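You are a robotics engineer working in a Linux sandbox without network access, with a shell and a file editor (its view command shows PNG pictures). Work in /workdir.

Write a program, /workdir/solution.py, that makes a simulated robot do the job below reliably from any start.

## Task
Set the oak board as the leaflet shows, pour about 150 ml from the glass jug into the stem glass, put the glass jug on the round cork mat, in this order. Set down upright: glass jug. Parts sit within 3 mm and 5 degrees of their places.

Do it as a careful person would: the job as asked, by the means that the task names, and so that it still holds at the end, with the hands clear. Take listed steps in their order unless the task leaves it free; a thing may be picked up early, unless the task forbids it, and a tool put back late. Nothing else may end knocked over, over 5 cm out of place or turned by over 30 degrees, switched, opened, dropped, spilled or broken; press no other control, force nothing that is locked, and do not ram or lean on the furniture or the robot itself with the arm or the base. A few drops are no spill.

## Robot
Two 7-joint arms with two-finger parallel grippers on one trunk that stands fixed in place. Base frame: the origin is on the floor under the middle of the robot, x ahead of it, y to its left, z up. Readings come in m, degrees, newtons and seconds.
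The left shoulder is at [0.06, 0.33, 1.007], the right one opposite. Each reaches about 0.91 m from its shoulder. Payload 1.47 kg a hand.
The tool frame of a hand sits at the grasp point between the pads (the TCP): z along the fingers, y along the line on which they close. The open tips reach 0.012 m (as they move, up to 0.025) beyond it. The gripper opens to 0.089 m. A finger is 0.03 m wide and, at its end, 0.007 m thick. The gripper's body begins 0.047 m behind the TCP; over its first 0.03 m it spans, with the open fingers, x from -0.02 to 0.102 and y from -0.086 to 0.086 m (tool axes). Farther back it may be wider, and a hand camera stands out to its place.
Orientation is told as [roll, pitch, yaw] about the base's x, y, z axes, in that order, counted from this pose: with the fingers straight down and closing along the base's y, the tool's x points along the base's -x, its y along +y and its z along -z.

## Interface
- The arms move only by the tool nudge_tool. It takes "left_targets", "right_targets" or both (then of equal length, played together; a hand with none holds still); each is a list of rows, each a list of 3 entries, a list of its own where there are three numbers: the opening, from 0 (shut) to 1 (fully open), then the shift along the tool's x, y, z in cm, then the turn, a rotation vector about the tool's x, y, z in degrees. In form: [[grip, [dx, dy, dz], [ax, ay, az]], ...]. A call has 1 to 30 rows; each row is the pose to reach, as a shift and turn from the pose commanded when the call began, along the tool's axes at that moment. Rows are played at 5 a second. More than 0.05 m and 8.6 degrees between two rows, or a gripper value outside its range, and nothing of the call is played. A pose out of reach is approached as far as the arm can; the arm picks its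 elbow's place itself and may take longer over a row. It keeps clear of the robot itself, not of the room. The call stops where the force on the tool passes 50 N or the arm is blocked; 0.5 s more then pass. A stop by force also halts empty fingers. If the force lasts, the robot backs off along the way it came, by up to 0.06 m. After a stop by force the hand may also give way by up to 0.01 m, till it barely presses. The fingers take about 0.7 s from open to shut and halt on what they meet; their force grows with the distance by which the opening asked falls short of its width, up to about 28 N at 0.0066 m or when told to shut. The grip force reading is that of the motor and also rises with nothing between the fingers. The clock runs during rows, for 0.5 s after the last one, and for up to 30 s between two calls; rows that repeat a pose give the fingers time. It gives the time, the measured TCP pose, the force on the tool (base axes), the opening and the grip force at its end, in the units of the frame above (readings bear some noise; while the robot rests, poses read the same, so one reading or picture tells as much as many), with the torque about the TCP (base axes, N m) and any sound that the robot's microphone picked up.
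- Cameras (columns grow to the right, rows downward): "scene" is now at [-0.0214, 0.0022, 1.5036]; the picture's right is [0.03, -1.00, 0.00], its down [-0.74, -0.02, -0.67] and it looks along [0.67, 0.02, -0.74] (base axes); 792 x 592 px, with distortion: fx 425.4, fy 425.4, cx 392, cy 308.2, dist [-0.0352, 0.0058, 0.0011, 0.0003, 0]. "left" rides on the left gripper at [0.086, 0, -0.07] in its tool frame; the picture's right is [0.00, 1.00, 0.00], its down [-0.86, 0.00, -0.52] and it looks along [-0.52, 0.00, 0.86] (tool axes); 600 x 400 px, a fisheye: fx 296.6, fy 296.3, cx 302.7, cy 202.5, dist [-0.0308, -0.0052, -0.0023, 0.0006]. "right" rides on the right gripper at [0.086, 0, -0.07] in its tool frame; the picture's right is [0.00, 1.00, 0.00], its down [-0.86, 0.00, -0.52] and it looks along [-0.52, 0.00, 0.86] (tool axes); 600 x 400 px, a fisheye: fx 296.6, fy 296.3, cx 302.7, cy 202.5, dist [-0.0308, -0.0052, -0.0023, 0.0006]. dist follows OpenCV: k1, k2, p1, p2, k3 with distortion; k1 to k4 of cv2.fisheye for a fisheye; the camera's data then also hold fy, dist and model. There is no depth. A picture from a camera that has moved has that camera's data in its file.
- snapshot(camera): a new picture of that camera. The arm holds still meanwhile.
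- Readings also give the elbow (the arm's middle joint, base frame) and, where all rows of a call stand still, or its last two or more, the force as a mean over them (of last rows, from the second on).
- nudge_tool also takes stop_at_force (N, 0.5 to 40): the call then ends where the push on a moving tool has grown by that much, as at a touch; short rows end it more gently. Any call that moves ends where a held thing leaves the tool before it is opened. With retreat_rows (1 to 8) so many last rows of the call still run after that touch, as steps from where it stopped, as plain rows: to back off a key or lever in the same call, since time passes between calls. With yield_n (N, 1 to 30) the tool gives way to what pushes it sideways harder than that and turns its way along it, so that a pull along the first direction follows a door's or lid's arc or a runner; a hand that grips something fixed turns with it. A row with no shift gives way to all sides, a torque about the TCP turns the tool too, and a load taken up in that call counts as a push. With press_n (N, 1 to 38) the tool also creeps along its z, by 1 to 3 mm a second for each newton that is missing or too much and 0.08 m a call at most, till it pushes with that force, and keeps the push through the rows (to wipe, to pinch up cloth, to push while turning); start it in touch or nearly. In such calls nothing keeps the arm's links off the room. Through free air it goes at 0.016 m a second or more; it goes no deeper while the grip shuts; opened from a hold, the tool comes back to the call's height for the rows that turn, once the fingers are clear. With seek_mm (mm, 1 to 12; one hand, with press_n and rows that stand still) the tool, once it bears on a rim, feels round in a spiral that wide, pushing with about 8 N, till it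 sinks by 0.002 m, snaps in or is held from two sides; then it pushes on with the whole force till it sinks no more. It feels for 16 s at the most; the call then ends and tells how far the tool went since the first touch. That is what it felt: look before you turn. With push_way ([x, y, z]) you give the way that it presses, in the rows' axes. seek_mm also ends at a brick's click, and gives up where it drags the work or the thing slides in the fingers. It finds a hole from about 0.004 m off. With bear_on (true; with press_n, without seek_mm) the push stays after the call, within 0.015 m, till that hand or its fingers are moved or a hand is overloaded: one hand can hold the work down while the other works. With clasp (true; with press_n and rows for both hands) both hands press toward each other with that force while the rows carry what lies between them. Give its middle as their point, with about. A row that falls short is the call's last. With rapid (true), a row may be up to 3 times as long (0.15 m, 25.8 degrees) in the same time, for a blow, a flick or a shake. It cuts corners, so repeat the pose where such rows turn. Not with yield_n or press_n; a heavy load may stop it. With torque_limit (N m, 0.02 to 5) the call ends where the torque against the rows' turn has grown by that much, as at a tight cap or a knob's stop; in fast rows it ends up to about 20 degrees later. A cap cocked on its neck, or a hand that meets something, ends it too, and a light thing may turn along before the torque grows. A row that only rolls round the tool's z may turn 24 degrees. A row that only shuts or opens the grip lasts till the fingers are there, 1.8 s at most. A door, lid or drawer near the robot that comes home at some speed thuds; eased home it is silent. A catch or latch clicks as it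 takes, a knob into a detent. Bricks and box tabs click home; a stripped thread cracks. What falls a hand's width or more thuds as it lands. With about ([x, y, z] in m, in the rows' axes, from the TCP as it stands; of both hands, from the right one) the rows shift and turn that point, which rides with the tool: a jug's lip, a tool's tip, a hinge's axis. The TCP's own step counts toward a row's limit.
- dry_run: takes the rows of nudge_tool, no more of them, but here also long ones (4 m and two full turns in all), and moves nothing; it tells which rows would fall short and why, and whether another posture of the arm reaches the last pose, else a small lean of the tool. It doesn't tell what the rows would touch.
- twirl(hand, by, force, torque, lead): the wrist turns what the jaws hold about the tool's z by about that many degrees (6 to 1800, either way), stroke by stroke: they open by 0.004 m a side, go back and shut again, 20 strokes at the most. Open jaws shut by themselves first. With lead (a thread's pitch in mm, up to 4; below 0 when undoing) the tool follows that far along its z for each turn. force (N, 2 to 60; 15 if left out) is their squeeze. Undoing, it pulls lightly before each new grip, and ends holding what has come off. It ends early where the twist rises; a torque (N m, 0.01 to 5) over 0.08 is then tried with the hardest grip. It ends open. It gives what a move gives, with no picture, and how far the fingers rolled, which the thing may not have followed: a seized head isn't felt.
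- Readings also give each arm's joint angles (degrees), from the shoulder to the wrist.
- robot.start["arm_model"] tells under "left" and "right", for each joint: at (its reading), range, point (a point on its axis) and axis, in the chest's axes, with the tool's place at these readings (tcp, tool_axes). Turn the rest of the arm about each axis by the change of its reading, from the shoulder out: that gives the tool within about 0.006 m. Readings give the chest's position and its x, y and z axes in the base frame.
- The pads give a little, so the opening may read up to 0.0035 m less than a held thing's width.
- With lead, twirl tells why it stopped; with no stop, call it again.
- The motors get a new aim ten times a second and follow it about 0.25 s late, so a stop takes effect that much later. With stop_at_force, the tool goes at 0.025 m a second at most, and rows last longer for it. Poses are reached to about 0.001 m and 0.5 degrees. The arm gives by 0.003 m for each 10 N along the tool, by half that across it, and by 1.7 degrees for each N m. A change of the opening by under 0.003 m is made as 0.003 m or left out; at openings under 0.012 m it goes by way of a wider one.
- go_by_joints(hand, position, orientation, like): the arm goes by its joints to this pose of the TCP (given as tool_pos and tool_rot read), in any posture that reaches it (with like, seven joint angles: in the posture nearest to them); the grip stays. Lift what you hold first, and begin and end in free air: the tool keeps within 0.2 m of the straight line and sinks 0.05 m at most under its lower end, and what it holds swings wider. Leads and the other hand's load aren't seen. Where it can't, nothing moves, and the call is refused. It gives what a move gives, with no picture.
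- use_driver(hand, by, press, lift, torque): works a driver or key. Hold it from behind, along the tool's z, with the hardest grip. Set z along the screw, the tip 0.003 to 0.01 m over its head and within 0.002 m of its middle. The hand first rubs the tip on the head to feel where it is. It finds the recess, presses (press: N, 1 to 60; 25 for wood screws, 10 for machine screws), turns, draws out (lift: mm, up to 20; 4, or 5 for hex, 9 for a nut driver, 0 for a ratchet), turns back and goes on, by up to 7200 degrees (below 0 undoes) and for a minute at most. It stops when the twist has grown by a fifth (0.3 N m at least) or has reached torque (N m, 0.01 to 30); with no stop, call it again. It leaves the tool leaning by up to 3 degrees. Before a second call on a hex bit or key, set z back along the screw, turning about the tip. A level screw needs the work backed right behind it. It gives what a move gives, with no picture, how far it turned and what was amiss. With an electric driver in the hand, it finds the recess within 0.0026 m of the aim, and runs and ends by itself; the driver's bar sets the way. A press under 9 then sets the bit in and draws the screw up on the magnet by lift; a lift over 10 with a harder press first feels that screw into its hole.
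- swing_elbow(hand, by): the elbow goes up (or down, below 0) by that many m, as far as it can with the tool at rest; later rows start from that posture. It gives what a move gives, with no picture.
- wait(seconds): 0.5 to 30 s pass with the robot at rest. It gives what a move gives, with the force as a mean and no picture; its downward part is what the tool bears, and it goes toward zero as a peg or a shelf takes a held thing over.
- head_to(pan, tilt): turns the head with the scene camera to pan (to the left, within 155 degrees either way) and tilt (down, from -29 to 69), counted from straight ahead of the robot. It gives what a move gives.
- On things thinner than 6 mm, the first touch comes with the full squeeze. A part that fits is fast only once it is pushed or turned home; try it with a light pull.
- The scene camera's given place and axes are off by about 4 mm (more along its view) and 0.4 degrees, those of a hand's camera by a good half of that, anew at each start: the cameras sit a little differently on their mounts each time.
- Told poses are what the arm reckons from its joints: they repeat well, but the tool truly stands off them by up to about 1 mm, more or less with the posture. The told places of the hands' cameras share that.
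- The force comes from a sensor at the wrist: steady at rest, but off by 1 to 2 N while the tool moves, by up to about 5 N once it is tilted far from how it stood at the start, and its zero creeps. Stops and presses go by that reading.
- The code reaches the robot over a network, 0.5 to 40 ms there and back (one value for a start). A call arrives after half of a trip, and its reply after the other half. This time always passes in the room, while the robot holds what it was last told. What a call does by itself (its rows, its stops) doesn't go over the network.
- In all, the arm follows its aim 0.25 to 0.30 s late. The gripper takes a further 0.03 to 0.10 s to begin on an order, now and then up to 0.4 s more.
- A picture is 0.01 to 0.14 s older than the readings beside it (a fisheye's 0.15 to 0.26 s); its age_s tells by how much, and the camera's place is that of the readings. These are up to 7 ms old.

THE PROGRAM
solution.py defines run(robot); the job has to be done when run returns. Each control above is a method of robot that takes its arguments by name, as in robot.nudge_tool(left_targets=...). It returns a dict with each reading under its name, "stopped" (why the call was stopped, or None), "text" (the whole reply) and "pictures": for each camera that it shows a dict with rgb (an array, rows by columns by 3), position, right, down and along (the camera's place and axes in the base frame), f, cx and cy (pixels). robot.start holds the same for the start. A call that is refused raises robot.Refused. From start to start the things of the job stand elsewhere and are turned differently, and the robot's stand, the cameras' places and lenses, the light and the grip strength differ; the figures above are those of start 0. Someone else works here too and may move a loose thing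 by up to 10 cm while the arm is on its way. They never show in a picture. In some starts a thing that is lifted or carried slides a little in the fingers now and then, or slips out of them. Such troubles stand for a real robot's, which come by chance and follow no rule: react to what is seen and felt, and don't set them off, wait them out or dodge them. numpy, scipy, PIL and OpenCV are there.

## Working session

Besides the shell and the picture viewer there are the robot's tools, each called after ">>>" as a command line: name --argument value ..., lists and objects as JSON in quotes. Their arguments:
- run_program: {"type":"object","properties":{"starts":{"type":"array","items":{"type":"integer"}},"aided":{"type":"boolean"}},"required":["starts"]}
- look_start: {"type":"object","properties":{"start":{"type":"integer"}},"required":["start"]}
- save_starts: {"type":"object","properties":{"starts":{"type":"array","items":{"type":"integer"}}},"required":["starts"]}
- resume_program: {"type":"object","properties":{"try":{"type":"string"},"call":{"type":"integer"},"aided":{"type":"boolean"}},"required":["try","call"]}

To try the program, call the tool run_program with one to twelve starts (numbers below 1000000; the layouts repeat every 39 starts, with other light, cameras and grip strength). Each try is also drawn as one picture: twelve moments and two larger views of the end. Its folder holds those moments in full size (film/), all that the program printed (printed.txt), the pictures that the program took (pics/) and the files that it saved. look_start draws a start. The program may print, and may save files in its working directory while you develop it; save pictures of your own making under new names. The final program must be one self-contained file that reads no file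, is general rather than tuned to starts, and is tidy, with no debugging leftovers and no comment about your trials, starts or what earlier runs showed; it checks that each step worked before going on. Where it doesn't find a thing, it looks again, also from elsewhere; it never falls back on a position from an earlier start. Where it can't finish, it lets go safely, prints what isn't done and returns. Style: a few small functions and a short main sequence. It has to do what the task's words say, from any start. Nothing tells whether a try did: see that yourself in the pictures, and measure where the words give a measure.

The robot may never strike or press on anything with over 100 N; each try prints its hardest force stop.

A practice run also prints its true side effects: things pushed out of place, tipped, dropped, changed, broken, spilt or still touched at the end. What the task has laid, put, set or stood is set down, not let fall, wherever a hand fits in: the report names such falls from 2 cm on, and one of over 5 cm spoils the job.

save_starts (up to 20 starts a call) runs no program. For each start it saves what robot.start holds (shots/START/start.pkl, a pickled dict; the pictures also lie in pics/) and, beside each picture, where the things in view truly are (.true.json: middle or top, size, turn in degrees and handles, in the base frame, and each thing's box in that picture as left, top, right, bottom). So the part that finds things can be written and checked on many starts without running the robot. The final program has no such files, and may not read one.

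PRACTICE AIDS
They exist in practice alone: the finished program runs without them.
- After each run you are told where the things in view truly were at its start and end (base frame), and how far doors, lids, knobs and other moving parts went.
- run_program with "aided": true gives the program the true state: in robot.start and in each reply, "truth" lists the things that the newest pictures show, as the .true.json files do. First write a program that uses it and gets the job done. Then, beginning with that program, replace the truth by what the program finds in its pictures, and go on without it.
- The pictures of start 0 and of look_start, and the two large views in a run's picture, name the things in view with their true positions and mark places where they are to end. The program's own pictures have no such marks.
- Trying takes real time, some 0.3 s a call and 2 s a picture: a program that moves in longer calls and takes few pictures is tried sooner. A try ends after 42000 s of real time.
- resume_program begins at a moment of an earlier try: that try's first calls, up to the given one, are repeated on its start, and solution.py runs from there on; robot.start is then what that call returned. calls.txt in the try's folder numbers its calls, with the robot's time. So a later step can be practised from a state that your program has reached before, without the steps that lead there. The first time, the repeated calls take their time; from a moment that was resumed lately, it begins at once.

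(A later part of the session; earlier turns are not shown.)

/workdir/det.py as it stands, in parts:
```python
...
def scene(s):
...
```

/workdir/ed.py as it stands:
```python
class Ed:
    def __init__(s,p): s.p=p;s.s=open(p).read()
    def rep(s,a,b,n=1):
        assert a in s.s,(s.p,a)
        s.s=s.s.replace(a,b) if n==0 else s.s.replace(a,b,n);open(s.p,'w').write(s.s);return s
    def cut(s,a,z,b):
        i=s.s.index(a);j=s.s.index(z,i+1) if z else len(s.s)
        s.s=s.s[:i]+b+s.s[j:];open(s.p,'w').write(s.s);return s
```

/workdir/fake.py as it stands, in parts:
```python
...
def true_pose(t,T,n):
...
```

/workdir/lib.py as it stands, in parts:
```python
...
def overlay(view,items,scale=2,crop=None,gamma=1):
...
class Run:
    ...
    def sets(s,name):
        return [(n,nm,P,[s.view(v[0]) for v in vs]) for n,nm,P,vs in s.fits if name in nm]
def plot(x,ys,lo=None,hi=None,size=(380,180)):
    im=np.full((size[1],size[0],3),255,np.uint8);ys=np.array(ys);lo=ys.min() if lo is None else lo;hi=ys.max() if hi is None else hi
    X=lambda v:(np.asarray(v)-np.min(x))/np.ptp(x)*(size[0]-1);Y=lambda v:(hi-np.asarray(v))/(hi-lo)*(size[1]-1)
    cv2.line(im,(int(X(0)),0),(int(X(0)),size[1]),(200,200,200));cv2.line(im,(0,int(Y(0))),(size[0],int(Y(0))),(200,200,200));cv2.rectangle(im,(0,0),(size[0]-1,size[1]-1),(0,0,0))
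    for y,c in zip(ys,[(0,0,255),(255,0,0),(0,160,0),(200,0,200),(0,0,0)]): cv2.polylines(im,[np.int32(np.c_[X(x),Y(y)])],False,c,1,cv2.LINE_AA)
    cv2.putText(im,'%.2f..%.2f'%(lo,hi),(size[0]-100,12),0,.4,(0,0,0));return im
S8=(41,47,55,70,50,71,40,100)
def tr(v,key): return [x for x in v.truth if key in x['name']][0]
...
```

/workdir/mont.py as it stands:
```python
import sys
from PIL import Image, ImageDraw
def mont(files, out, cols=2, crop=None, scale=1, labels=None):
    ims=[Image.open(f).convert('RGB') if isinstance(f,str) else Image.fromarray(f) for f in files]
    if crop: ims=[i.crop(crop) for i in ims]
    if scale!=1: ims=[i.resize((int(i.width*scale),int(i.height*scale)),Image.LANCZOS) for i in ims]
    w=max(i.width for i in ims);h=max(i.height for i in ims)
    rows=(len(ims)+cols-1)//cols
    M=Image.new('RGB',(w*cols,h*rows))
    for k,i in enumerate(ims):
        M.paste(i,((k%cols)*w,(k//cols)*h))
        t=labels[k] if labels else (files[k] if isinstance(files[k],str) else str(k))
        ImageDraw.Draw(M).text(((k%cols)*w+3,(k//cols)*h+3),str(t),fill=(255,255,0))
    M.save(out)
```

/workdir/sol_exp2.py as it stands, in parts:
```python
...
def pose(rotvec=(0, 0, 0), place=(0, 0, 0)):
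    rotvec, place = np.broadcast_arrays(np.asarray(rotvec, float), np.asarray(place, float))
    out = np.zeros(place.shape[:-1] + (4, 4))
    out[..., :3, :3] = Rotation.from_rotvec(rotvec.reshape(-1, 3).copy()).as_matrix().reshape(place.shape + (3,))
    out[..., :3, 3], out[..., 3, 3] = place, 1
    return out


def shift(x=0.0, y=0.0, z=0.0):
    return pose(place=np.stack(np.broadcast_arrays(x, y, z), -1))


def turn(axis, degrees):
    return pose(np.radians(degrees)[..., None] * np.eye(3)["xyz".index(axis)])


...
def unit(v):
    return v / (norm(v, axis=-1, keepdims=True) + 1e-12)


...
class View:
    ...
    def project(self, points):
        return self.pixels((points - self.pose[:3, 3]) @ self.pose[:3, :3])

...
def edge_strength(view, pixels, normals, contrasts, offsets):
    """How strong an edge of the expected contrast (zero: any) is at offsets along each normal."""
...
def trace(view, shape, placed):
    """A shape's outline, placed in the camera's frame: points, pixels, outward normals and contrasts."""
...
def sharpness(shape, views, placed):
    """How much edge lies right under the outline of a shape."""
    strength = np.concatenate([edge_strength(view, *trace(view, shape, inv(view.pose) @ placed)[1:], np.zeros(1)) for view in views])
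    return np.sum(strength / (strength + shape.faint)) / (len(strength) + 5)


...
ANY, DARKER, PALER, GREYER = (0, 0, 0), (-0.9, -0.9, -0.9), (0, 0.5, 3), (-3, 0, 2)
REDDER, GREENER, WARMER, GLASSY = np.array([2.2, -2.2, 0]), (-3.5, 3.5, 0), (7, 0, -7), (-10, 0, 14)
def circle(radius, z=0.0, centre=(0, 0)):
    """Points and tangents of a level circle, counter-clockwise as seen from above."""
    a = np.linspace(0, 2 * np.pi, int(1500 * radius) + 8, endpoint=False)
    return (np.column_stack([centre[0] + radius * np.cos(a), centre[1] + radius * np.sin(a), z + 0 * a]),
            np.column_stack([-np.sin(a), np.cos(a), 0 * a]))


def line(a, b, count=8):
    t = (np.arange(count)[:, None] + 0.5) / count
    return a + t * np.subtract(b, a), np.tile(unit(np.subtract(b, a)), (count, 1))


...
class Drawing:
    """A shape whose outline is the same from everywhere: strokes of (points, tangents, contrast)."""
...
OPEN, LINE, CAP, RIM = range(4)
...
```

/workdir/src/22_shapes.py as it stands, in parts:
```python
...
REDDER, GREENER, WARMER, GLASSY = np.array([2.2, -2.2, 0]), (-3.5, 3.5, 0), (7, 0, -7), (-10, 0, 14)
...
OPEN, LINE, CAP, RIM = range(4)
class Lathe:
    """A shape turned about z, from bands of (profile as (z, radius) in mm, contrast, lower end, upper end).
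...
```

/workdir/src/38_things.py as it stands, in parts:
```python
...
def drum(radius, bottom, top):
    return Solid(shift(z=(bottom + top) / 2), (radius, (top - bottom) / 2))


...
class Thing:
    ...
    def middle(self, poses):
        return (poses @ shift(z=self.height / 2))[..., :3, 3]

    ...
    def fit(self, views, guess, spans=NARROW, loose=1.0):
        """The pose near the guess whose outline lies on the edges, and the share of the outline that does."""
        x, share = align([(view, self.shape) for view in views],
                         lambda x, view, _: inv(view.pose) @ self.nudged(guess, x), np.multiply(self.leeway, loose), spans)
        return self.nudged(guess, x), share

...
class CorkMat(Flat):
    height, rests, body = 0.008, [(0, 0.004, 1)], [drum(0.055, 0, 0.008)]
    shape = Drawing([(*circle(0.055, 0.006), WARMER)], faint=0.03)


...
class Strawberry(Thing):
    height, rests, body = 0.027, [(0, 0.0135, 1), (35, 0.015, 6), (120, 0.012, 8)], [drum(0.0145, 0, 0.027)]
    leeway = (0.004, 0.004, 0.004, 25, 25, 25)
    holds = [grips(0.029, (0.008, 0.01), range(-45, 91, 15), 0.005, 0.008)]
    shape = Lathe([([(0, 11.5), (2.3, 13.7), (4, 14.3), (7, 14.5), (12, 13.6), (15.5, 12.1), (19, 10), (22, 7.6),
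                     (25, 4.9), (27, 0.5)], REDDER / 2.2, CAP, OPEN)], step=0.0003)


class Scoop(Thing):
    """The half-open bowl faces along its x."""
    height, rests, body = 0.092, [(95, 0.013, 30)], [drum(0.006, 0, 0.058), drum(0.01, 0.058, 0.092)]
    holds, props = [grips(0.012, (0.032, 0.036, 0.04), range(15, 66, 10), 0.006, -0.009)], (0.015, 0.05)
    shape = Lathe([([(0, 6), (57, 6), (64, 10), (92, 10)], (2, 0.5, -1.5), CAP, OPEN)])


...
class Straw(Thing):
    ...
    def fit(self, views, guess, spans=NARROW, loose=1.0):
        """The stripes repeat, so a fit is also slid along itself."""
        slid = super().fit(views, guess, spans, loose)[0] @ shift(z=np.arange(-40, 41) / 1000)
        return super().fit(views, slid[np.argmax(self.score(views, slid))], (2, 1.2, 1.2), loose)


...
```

View /workdir/v/a.png

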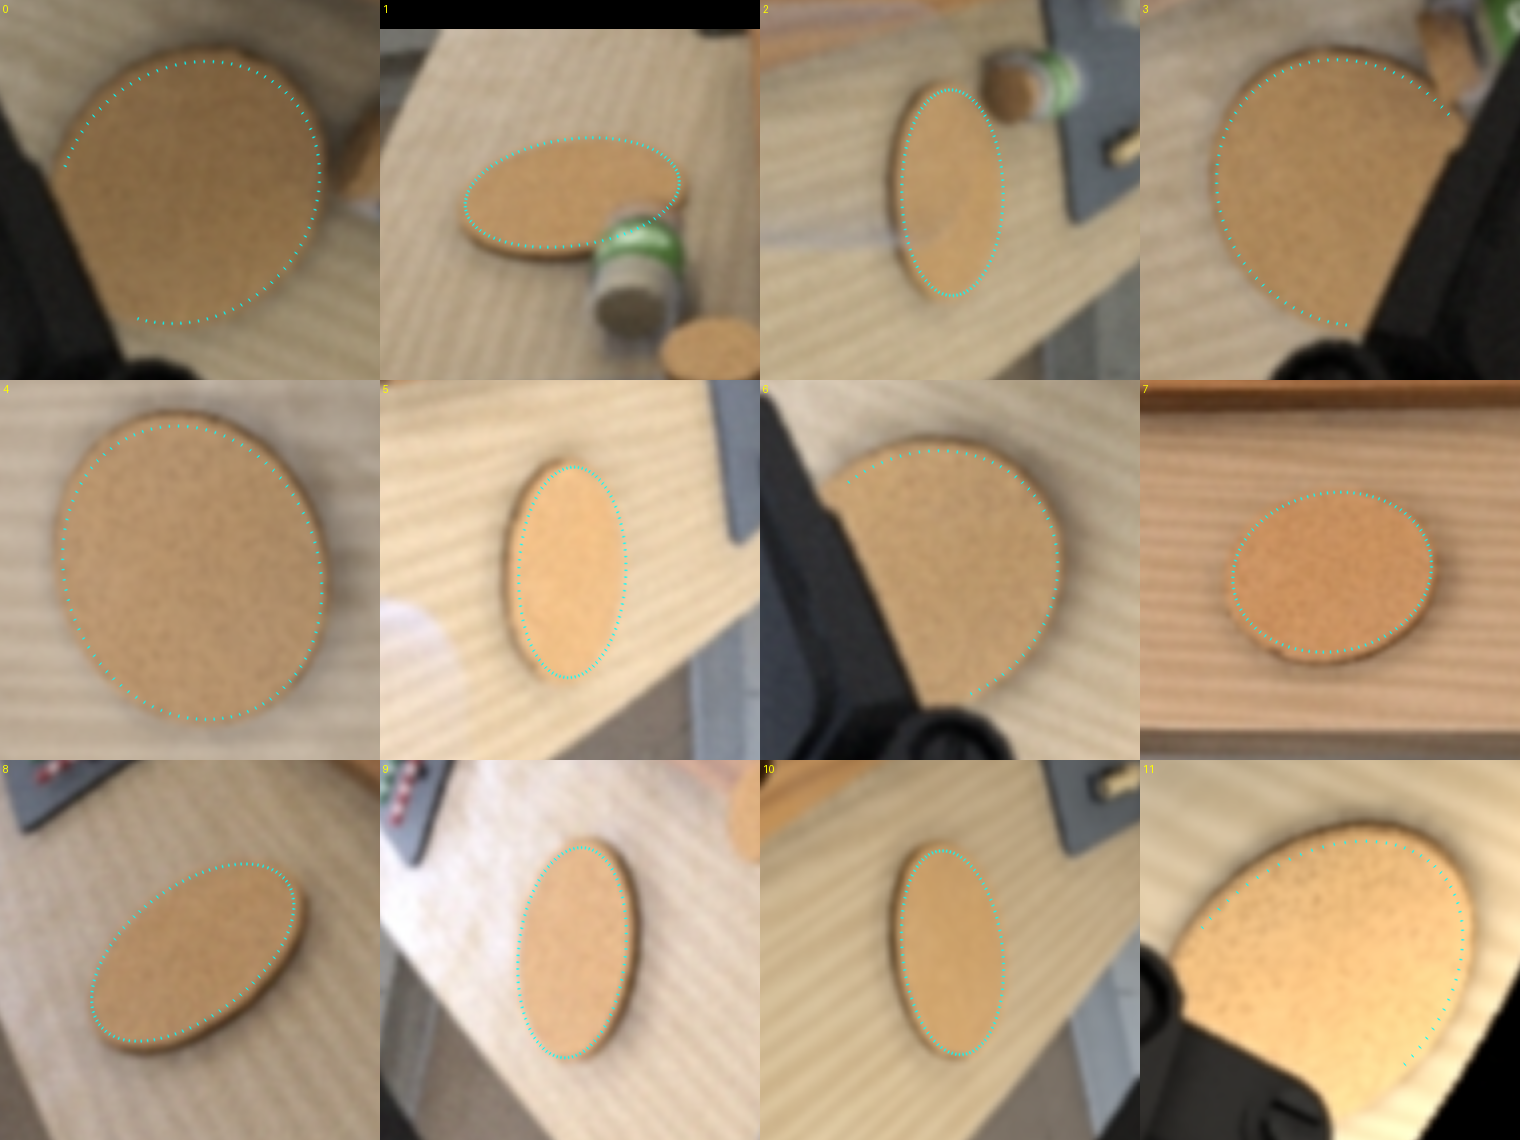

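```bash
cd /workdir && cat > t2.py <<'E'
from det import *
D=[]
for s in S8:
    t,above,close,sides,T=scene(s);D.append((true_pose(t.cork,T,s),[above]+close[0]+close[1]))
c=CorkMat('c')
for r in (.058,.059,.06,.061):
  for z in (.002,.004,.006):
    c.shape=Drawing([(*circle(r,z),WARMER)],.03);F=[c.fit(V,P) for P,V in D]
    e=np.array([1000*(f[0]-P)[:2,3] for f,(P,V) in zip(F,D)]);print(r,z,np.mean([f[1] for f in F]).round(2),e.mean(0),e.std(0))
ims=[];lab=[]
for s in S8:
    n,nm,P,V=Run(f'018_start{s}').sets('close straw')[0];x=tr(V[0],'strawberry')
    for v in V:
        c=v.project(np.array([x['centre']]))[0].astype(int)
        im=np.uint8(v.rgb)[c[1]-43:c[1]+43,c[0]-43:c[0]+43];ims.append(cv2.resize(im,None,fx=3,fy=3,interpolation=cv2.INTER_CUBIC));lab.append(f"{s} {x['tilt']}")
mont(ims,'v/a.png',6,labels=lab)
E
python3 t2.py
```

```text
0.058 0.002 0.38 [2.434 0.601] [0.758 1.048]
0.058 0.004 0.43 [2.579 0.901] [0.913 1.746]
0.058 0.006 0.44 [2.439 0.849] [1.184 1.959]
0.059 0.002 0.49 [1.194 0.366] [0.762 0.782]
0.059 0.004 0.52 [1.607 0.55 ] [0.764 0.837]
0.059 0.006 0.52 [1.407 0.443] [1.038 1.208]
0.06 0.002 0.67 [0.461 0.342] [0.628 0.591]
0.06 0.004 0.72 [0.697 0.236] [0.607 0.615]
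0.06 0.006 0.66 [ 0.733 -0.005] [0.559 0.693]
0.061 0.002 0.74 [0.196 0.278] [0.538 0.765]
0.061 0.004 0.77 [0.204 0.211] [0.555 0.829]
0.061 0.006 0.75 [0.124 0.124] [0.569 0.871]
```

View /workdir/v/a.png

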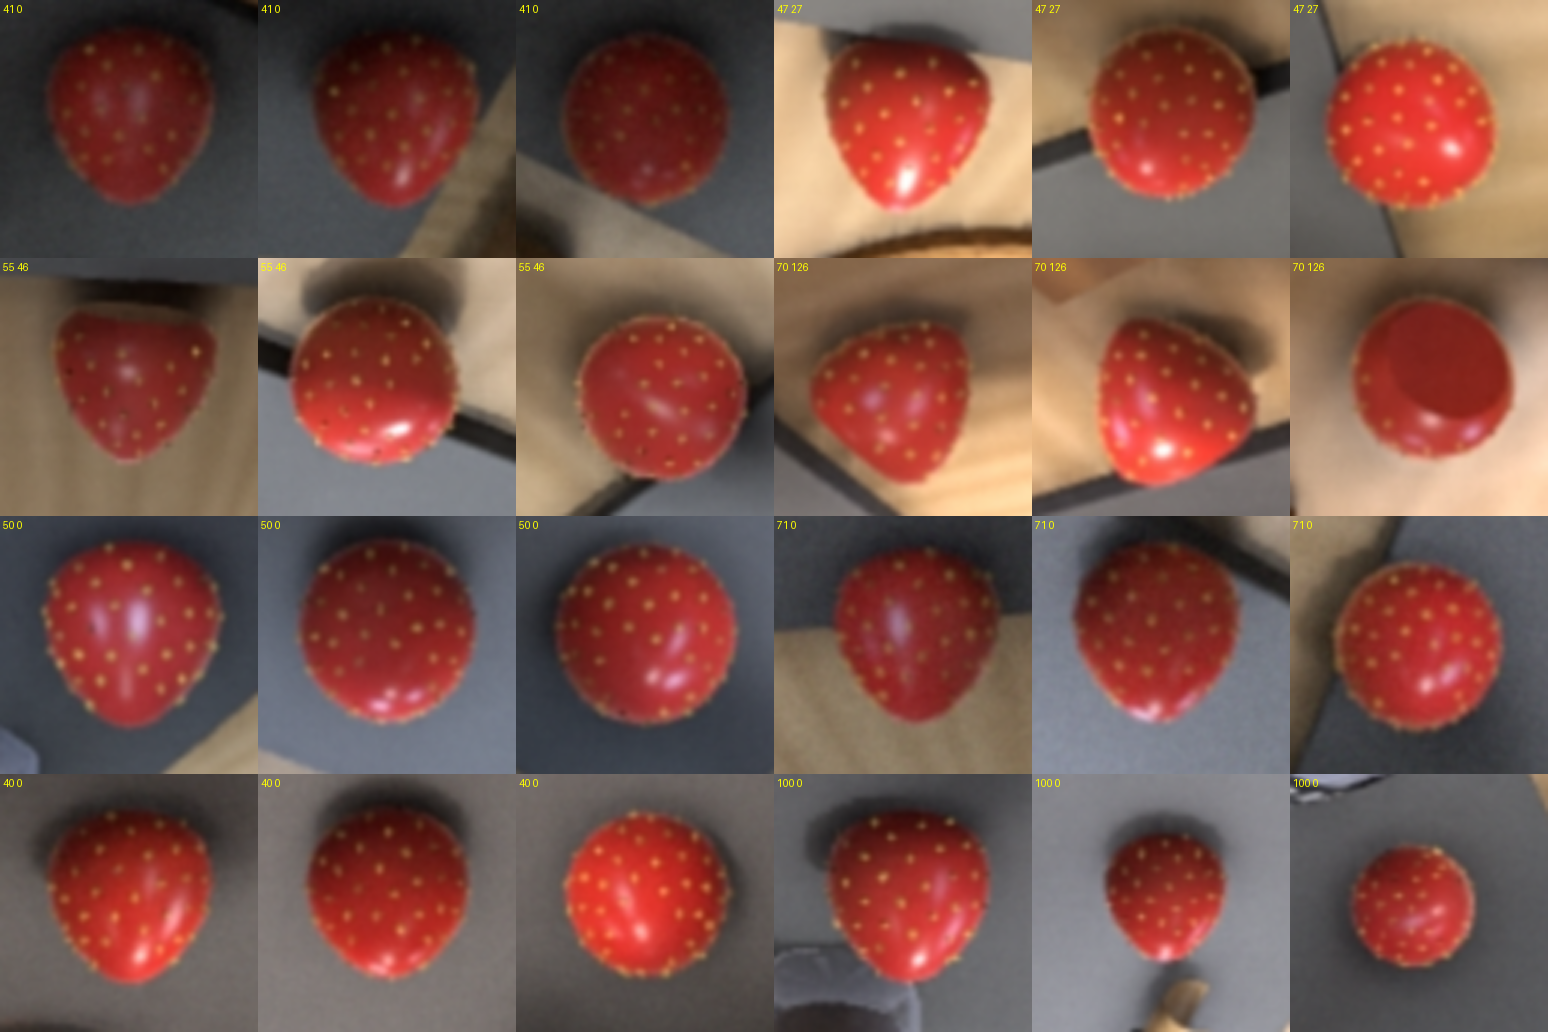

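```bash
cd /workdir && python3 - <<'E'
from ed import Ed
e=Ed('src/38_things.py')
e.rep("[drum(0.055, 0, 0.008)]","[drum(0.06, 0, 0.008)]").rep("circle(0.055, 0.006)","circle(0.061, 0.004)")
E
cat > t2.py <<'E'
from lib import *
B=Strawberry('s');D=[Run(f'018_start{s}').sets('close straw')[0] for s in S8];F=[]
ways=np.concatenate([turn('z',np.arange(c)*360/c)@turn('y',t) for t,c in ((0,1),(45,6),(120,8))])
for s,(n,nm,P,V) in zip(S8,D):
    x=tr(V[0],'strawberry');t0=time.time()
    fits=sorted([B.fit(V,pose(place=(P@shift(z=.011))[:3,3])@w@shift(z=-.011)) for w in ways],key=lambda f:-f[1])
    tl=lambda P:np.degrees(np.arccos(P[2,2]));b=fits[0][0];F.append(b)
    o=[f for f in fits if f[0][:3,2]@b[:3,2]<.9]
    print(s,x['tilt'],'%.1f %.2f'%(tl(b),fits[0][1]),'rival %.0f %.2f'%(tl(o[0][0]),o[0][1]),1000*(B.middle(b)-x['centre']),'%.1fs'%(time.time()-t0),len(fits)-len(o))
# residual along profile
Z=[];O=[]
for b,(n,nm,P,V) in zip(F,D):
    for v in V:
        pts,px,nr,c=trace(v,B.shape,inv(v.pose)@b);off=np.arange(-4,4,.1)
        st=edge_strength(v,px,nr,c,off);Z.append(pts[:,2]);O.append(off[st.argmax(1)]*norm(v.pose[:3,3]-b[:3,3])/296*1000)
Z=np.concatenate(Z)*1000;O=np.concatenate(O)
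print([(z,round(float(np.median(O[(Z>=z)&(Z<z+2)])),2)) for z in range(0,27,2)])
E
python3 t2.py
```

```text
41 0 1.8 0.62 rival 129 0.45 [-0.078  0.571 -0.327] 0.4s 7
47 27 28.3 0.61 rival 122 0.47 [ 0.398  0.318 -0.651] 0.4s 5
55 46 27.7 0.62 rival 110 0.43 [-0.011  2.103 -0.174] 0.4s 3
70 126 19.7 0.50 rival 125 0.49 [ 0.708 -1.509  3.442] 0.4s 3
50 0 5.4 0.63 rival 31 0.61 [ 0.341 -0.68  -0.247] 0.4s 4
71 0 3.3 0.62 rival 37 0.56 [ 1.542 -0.113  0.504] 0.4s 4
40 0 1.7 0.72 rival 48 0.59 [0.088 0.146 0.466] 0.4s 5
100 0 0.8 0.70 rival 132 0.60 [-0.383  0.11   0.414] 0.4s 4
[(0, -0.41), (2, -1.02), (4, -0.64), (6, -0.42), (8, -0.27), (10, -0.27), (12, -0.16), (14, -0.22), (16, -0.05), (18, 0.0), (20, 0.0), (22, 0.0), (24, 0.06), (26, 0.21)]
```

```bash
cd /workdir && cat >> src/22_shapes.py <<'E'


class Lump(Lathe):
    """A convex turned shape of one colour: only its silhouette shows."""

    def outline(self, eye):
        sight = unit(eye - (0, 0, self.sides[:, 0].mean()))
        outward = unit(circle(0.04)[0]) @ np.linalg.svd(sight[None])[2][[1, 2, 0]]
        z, radius = self.sides[np.argmax(self.sides[:, :2] @ [outward[:, 2], norm(outward[:, :2], axis=1)], 0), :2].T
        points = np.column_stack([radius[:, None] * unit(outward[:, :2]), z])
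        return points, np.cross(sight, outward), np.tile(self.sides[0, 3:], (len(z), 1))
E
python3 - <<'E'
from ed import Ed
e=Ed('src/38_things.py')
e.cut("    shape = Lathe([([(0, 11.5)","\n\nclass Scoop","""    shape = Lump([([(-0.6, 9.7), (0, 10.5), (2, 12.5), (4, 13.6), (7, 14.2), (12, 13.4), (15.5, 12), (19, 10), (22, 7.7),
                    (25, 4.9), (26.5, 2.6), (27.1, 0.5)], REDDER / 2.2, OPEN, OPEN)], step=0.0005)
""")
E
sed -i 's/key=lambda f:-f\[1\])/key=lambda f:-sharpness(B.shape,V,f[0]));fits=[(f[0],sharpness(B.shape,V,f[0]),f[1]) for f in fits]/; s/len(fits)-len(o))/len(fits)-len(o),"%.2f %.2f"%(fits[0][2],max(f[2] for f in o)))/' t2.py; python3 t2.py
```

```text
41 0 2.3 0.65 rival 143 0.59 [ 0.043  0.586 -0.575] 0.3s 5 0.69 0.54
47 27 24.9 0.66 rival 121 0.57 [ 0.371  0.239 -0.446] 0.3s 3 0.71 0.57
55 46 50.7 0.60 rival 14 0.56 [-0.18   0.434 -0.817] 0.3s 2 0.60 0.60
70 126 125.2 0.64 rival 9 0.56 [-0.071  0.073  0.556] 0.3s 3 0.65 0.50
50 0 5.7 0.67 rival 42 0.64 [ 0.407 -0.424 -0.454] 0.3s 6 0.68 0.62
71 0 2.2 0.65 rival 57 0.63 [1.706 0.233 0.456] 0.3s 4 0.69 0.60
40 0 0.2 0.69 rival 46 0.64 [0.097 0.128 0.631] 0.3s 4 0.75 0.60
100 0 1.0 0.69 rival 131 0.65 [-0.184  0.223  0.52 ] 0.3s 4 0.73 0.62
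[(0, 0.11), (2, -0.22), (4, 0.0), (6, -0.11), (8, nan), (10, -0.08), (12, -0.06), (14, -0.16), (16, nan), (18, -0.06), (20, -0.11), (22, -0.21), (24, 0.05), (26, 0.0)]
numpy/_core/fromnumeric.py:3860: RuntimeWarning: Mean of empty slice.
  return _methods._mean(a, axis=axis, dtype=dtype,
numpy/_core/_methods.py:144: RuntimeWarning: invalid value encountered in scalar divide
  ret = ret.dtype.type(ret / rcount)
```

```bash
cd /workdir && cat > t2.py <<'E'
from lib import *
ims=[];lab=[]
for s in S8:
    n,nm,P,V=Run(f'018_start{s}').sets('close scoop')[0];x=tr(V[0],'scoop')
    for v in V:
        c=v.project((P@shift(z=.065))[None,:3,3])[0].astype(int)
        im=np.uint8(v.rgb)[c[1]-65:c[1]+65,c[0]-65:c[0]+65];ims.append(cv2.resize(im,None,fx=2,fy=2,interpolation=cv2.INTER_CUBIC));lab.append(f"{s} {x['yaw']}")
mont(ims,'v/a.png',6,labels=lab)
E
python3 t2.py
```

```text
(no output)
```

View /workdir/v/a.png

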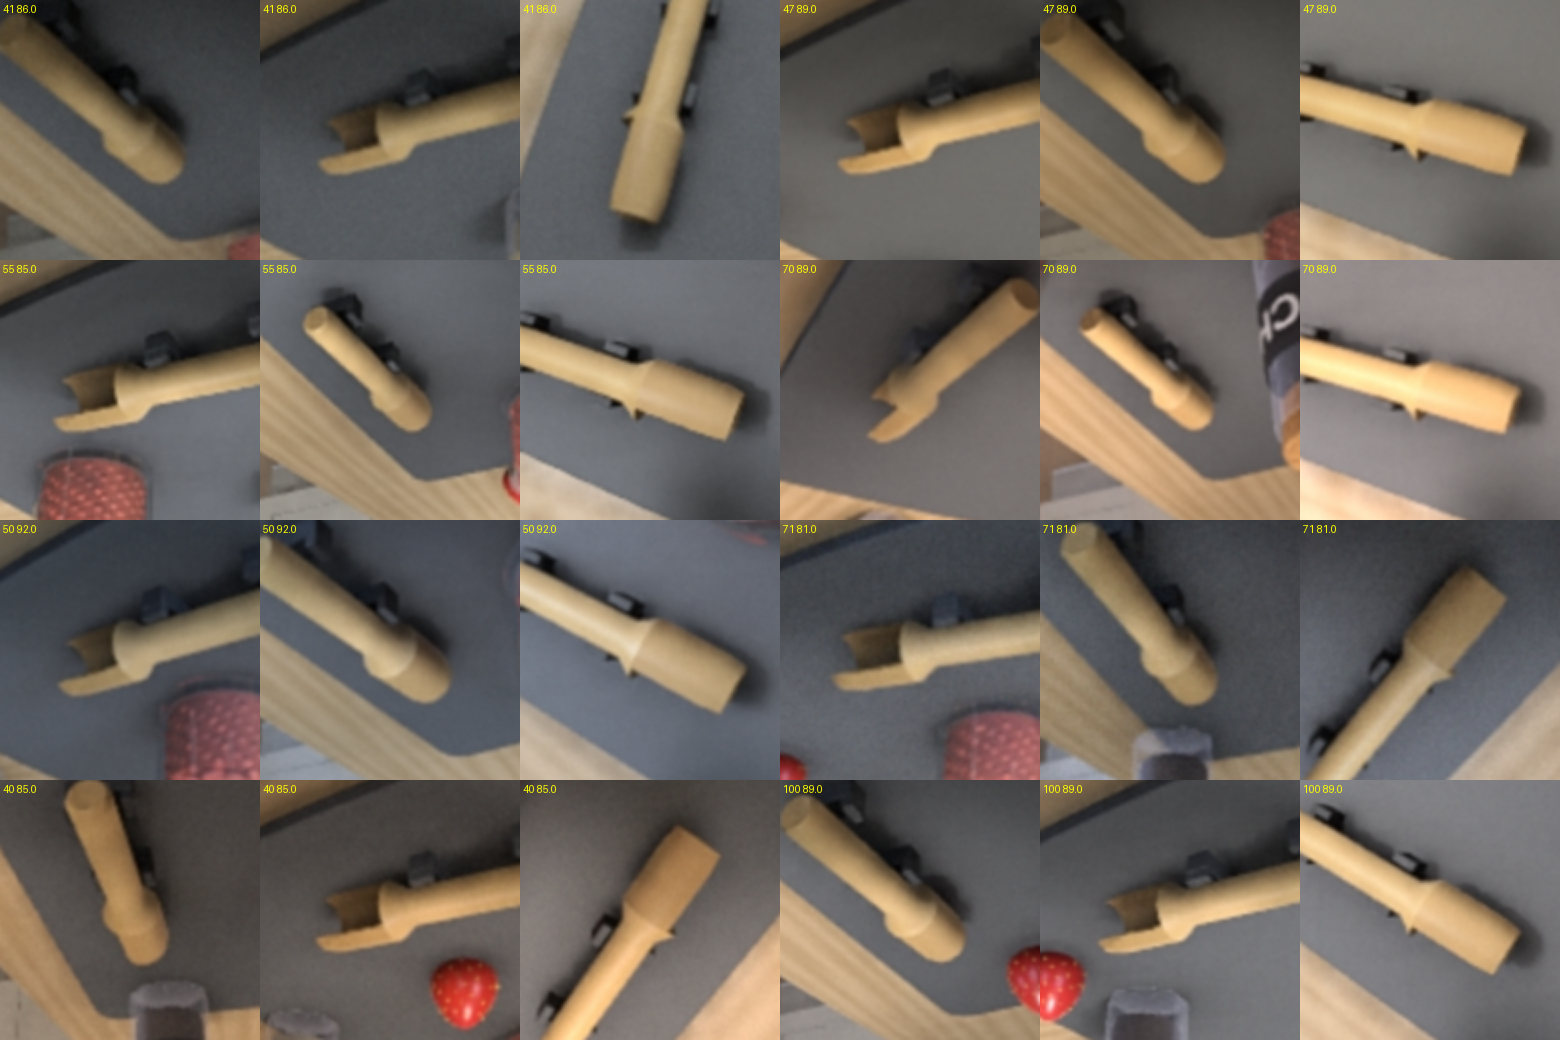

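```bash
cd /workdir && cat > t2.py <<'E'
from lib import *
from scipy.optimize import minimize
S=Scoop('s');D=[]
S.shape=Lathe([([(0, 6), (57, 6), (61,7.3),(64, 10)], (2, 0.5, -1.5), CAP, OPEN)])
for s in S8:
    n,nm,P,V=Run(f'018_start{s}').sets('close scoop')[0];P,sh=S.fit(V,P)
    P=P@turn('z',np.degrees(np.arctan2(-P[0,1],-P[0,0])));D.append((P,V));print(s,sh,1000*(S.middle(P)-tr(V[0],'scoop')['centre']),np.degrees(np.arccos(P[2,2])))
def lip(p):
    x0,y0,x1,y1,a,r,z=p;A=np.radians(np.linspace(a,360-a,9))
    K=np.array([(x0,y0,65),(x1,y1,79),*np.c_[r*np.cos(A),r*np.sin(A),z+0*A],(x1,-y1,79),(x0,-y0,65)])/1000
    return Drawing([(*line(a,b,int(1000*norm(b-a))),ANY) for a,b in zip(K,K[1:])],.2)
A=np.arange(-180,180,3);p=np.array([4,9,3,9.5,80,9,92.]);spins=np.zeros(8)
for it in range(3):
    f=lambda p:-np.mean([sharpness(lip(p),V,P@turn('z',a)) for (P,V),a in zip(D,spins)])
    p=minimize(f,p,method='Nelder-Mead',options=dict(maxfev=250,initial_simplex=p+np.vstack([np.zeros(7),np.diag([1.5,1,1.5,1,8,1,1])]))).x
    C=[[sharpness(lip(p),V,Q) for Q in P@turn('z',A)] for P,V in D];spins=A[np.argmax(C,1)];print(p,f(p),spins)
mont([plot(A,[c],size=(380,380)) for c in C[:4]]+[overlay(v,[(lip(p),P@turn('z',a))],6,190) for (P,V),a in list(zip(D,spins))[1:8:2] for v in V][:8],'v/a.png',4)
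E
python3 t2.py
```

```text
41 0.7233199119644573 [-0.112  0.423 -0.53 ] 93.96062981691512
47 0.7343414882947051 [ 0.266  0.348 -0.034] 94.1359379230199
55 0.761500733886426 [ 0.356 -0.4   -0.964] 94.44344083631428
70 0.7458753877390188 [-0.411 -0.052  0.195] 94.49405911138284
50 0.7382436576906664 [-0.356  0.258 -0.933] 94.59407592448945
71 0.7400188478528403 [1.542 0.152 0.026] 94.58658854535854
40 0.7622460062315695 [ 0.943 -0.29  -0.216] 94.55026417415392
100 0.7533973812103952 [-0.249  0.965 -0.017] 94.03718519424255
[ 5.505  7.771  5.678  8.496 57.985  9.026 91.931] -0.4978725443160885 [   3    0    0   -3    0    3 -114    0]
[ 5.337  8.202  5.564  8.58  57.964  8.976 91.925] -0.5001497956998929 [   3    3    3    0    0    3 -114    0]
[ 5.175  8.191  5.296  8.76  59.088  8.984 91.92 ] -0.5032097940199786 [   3    3    3    3    3    3 -114    3]
```

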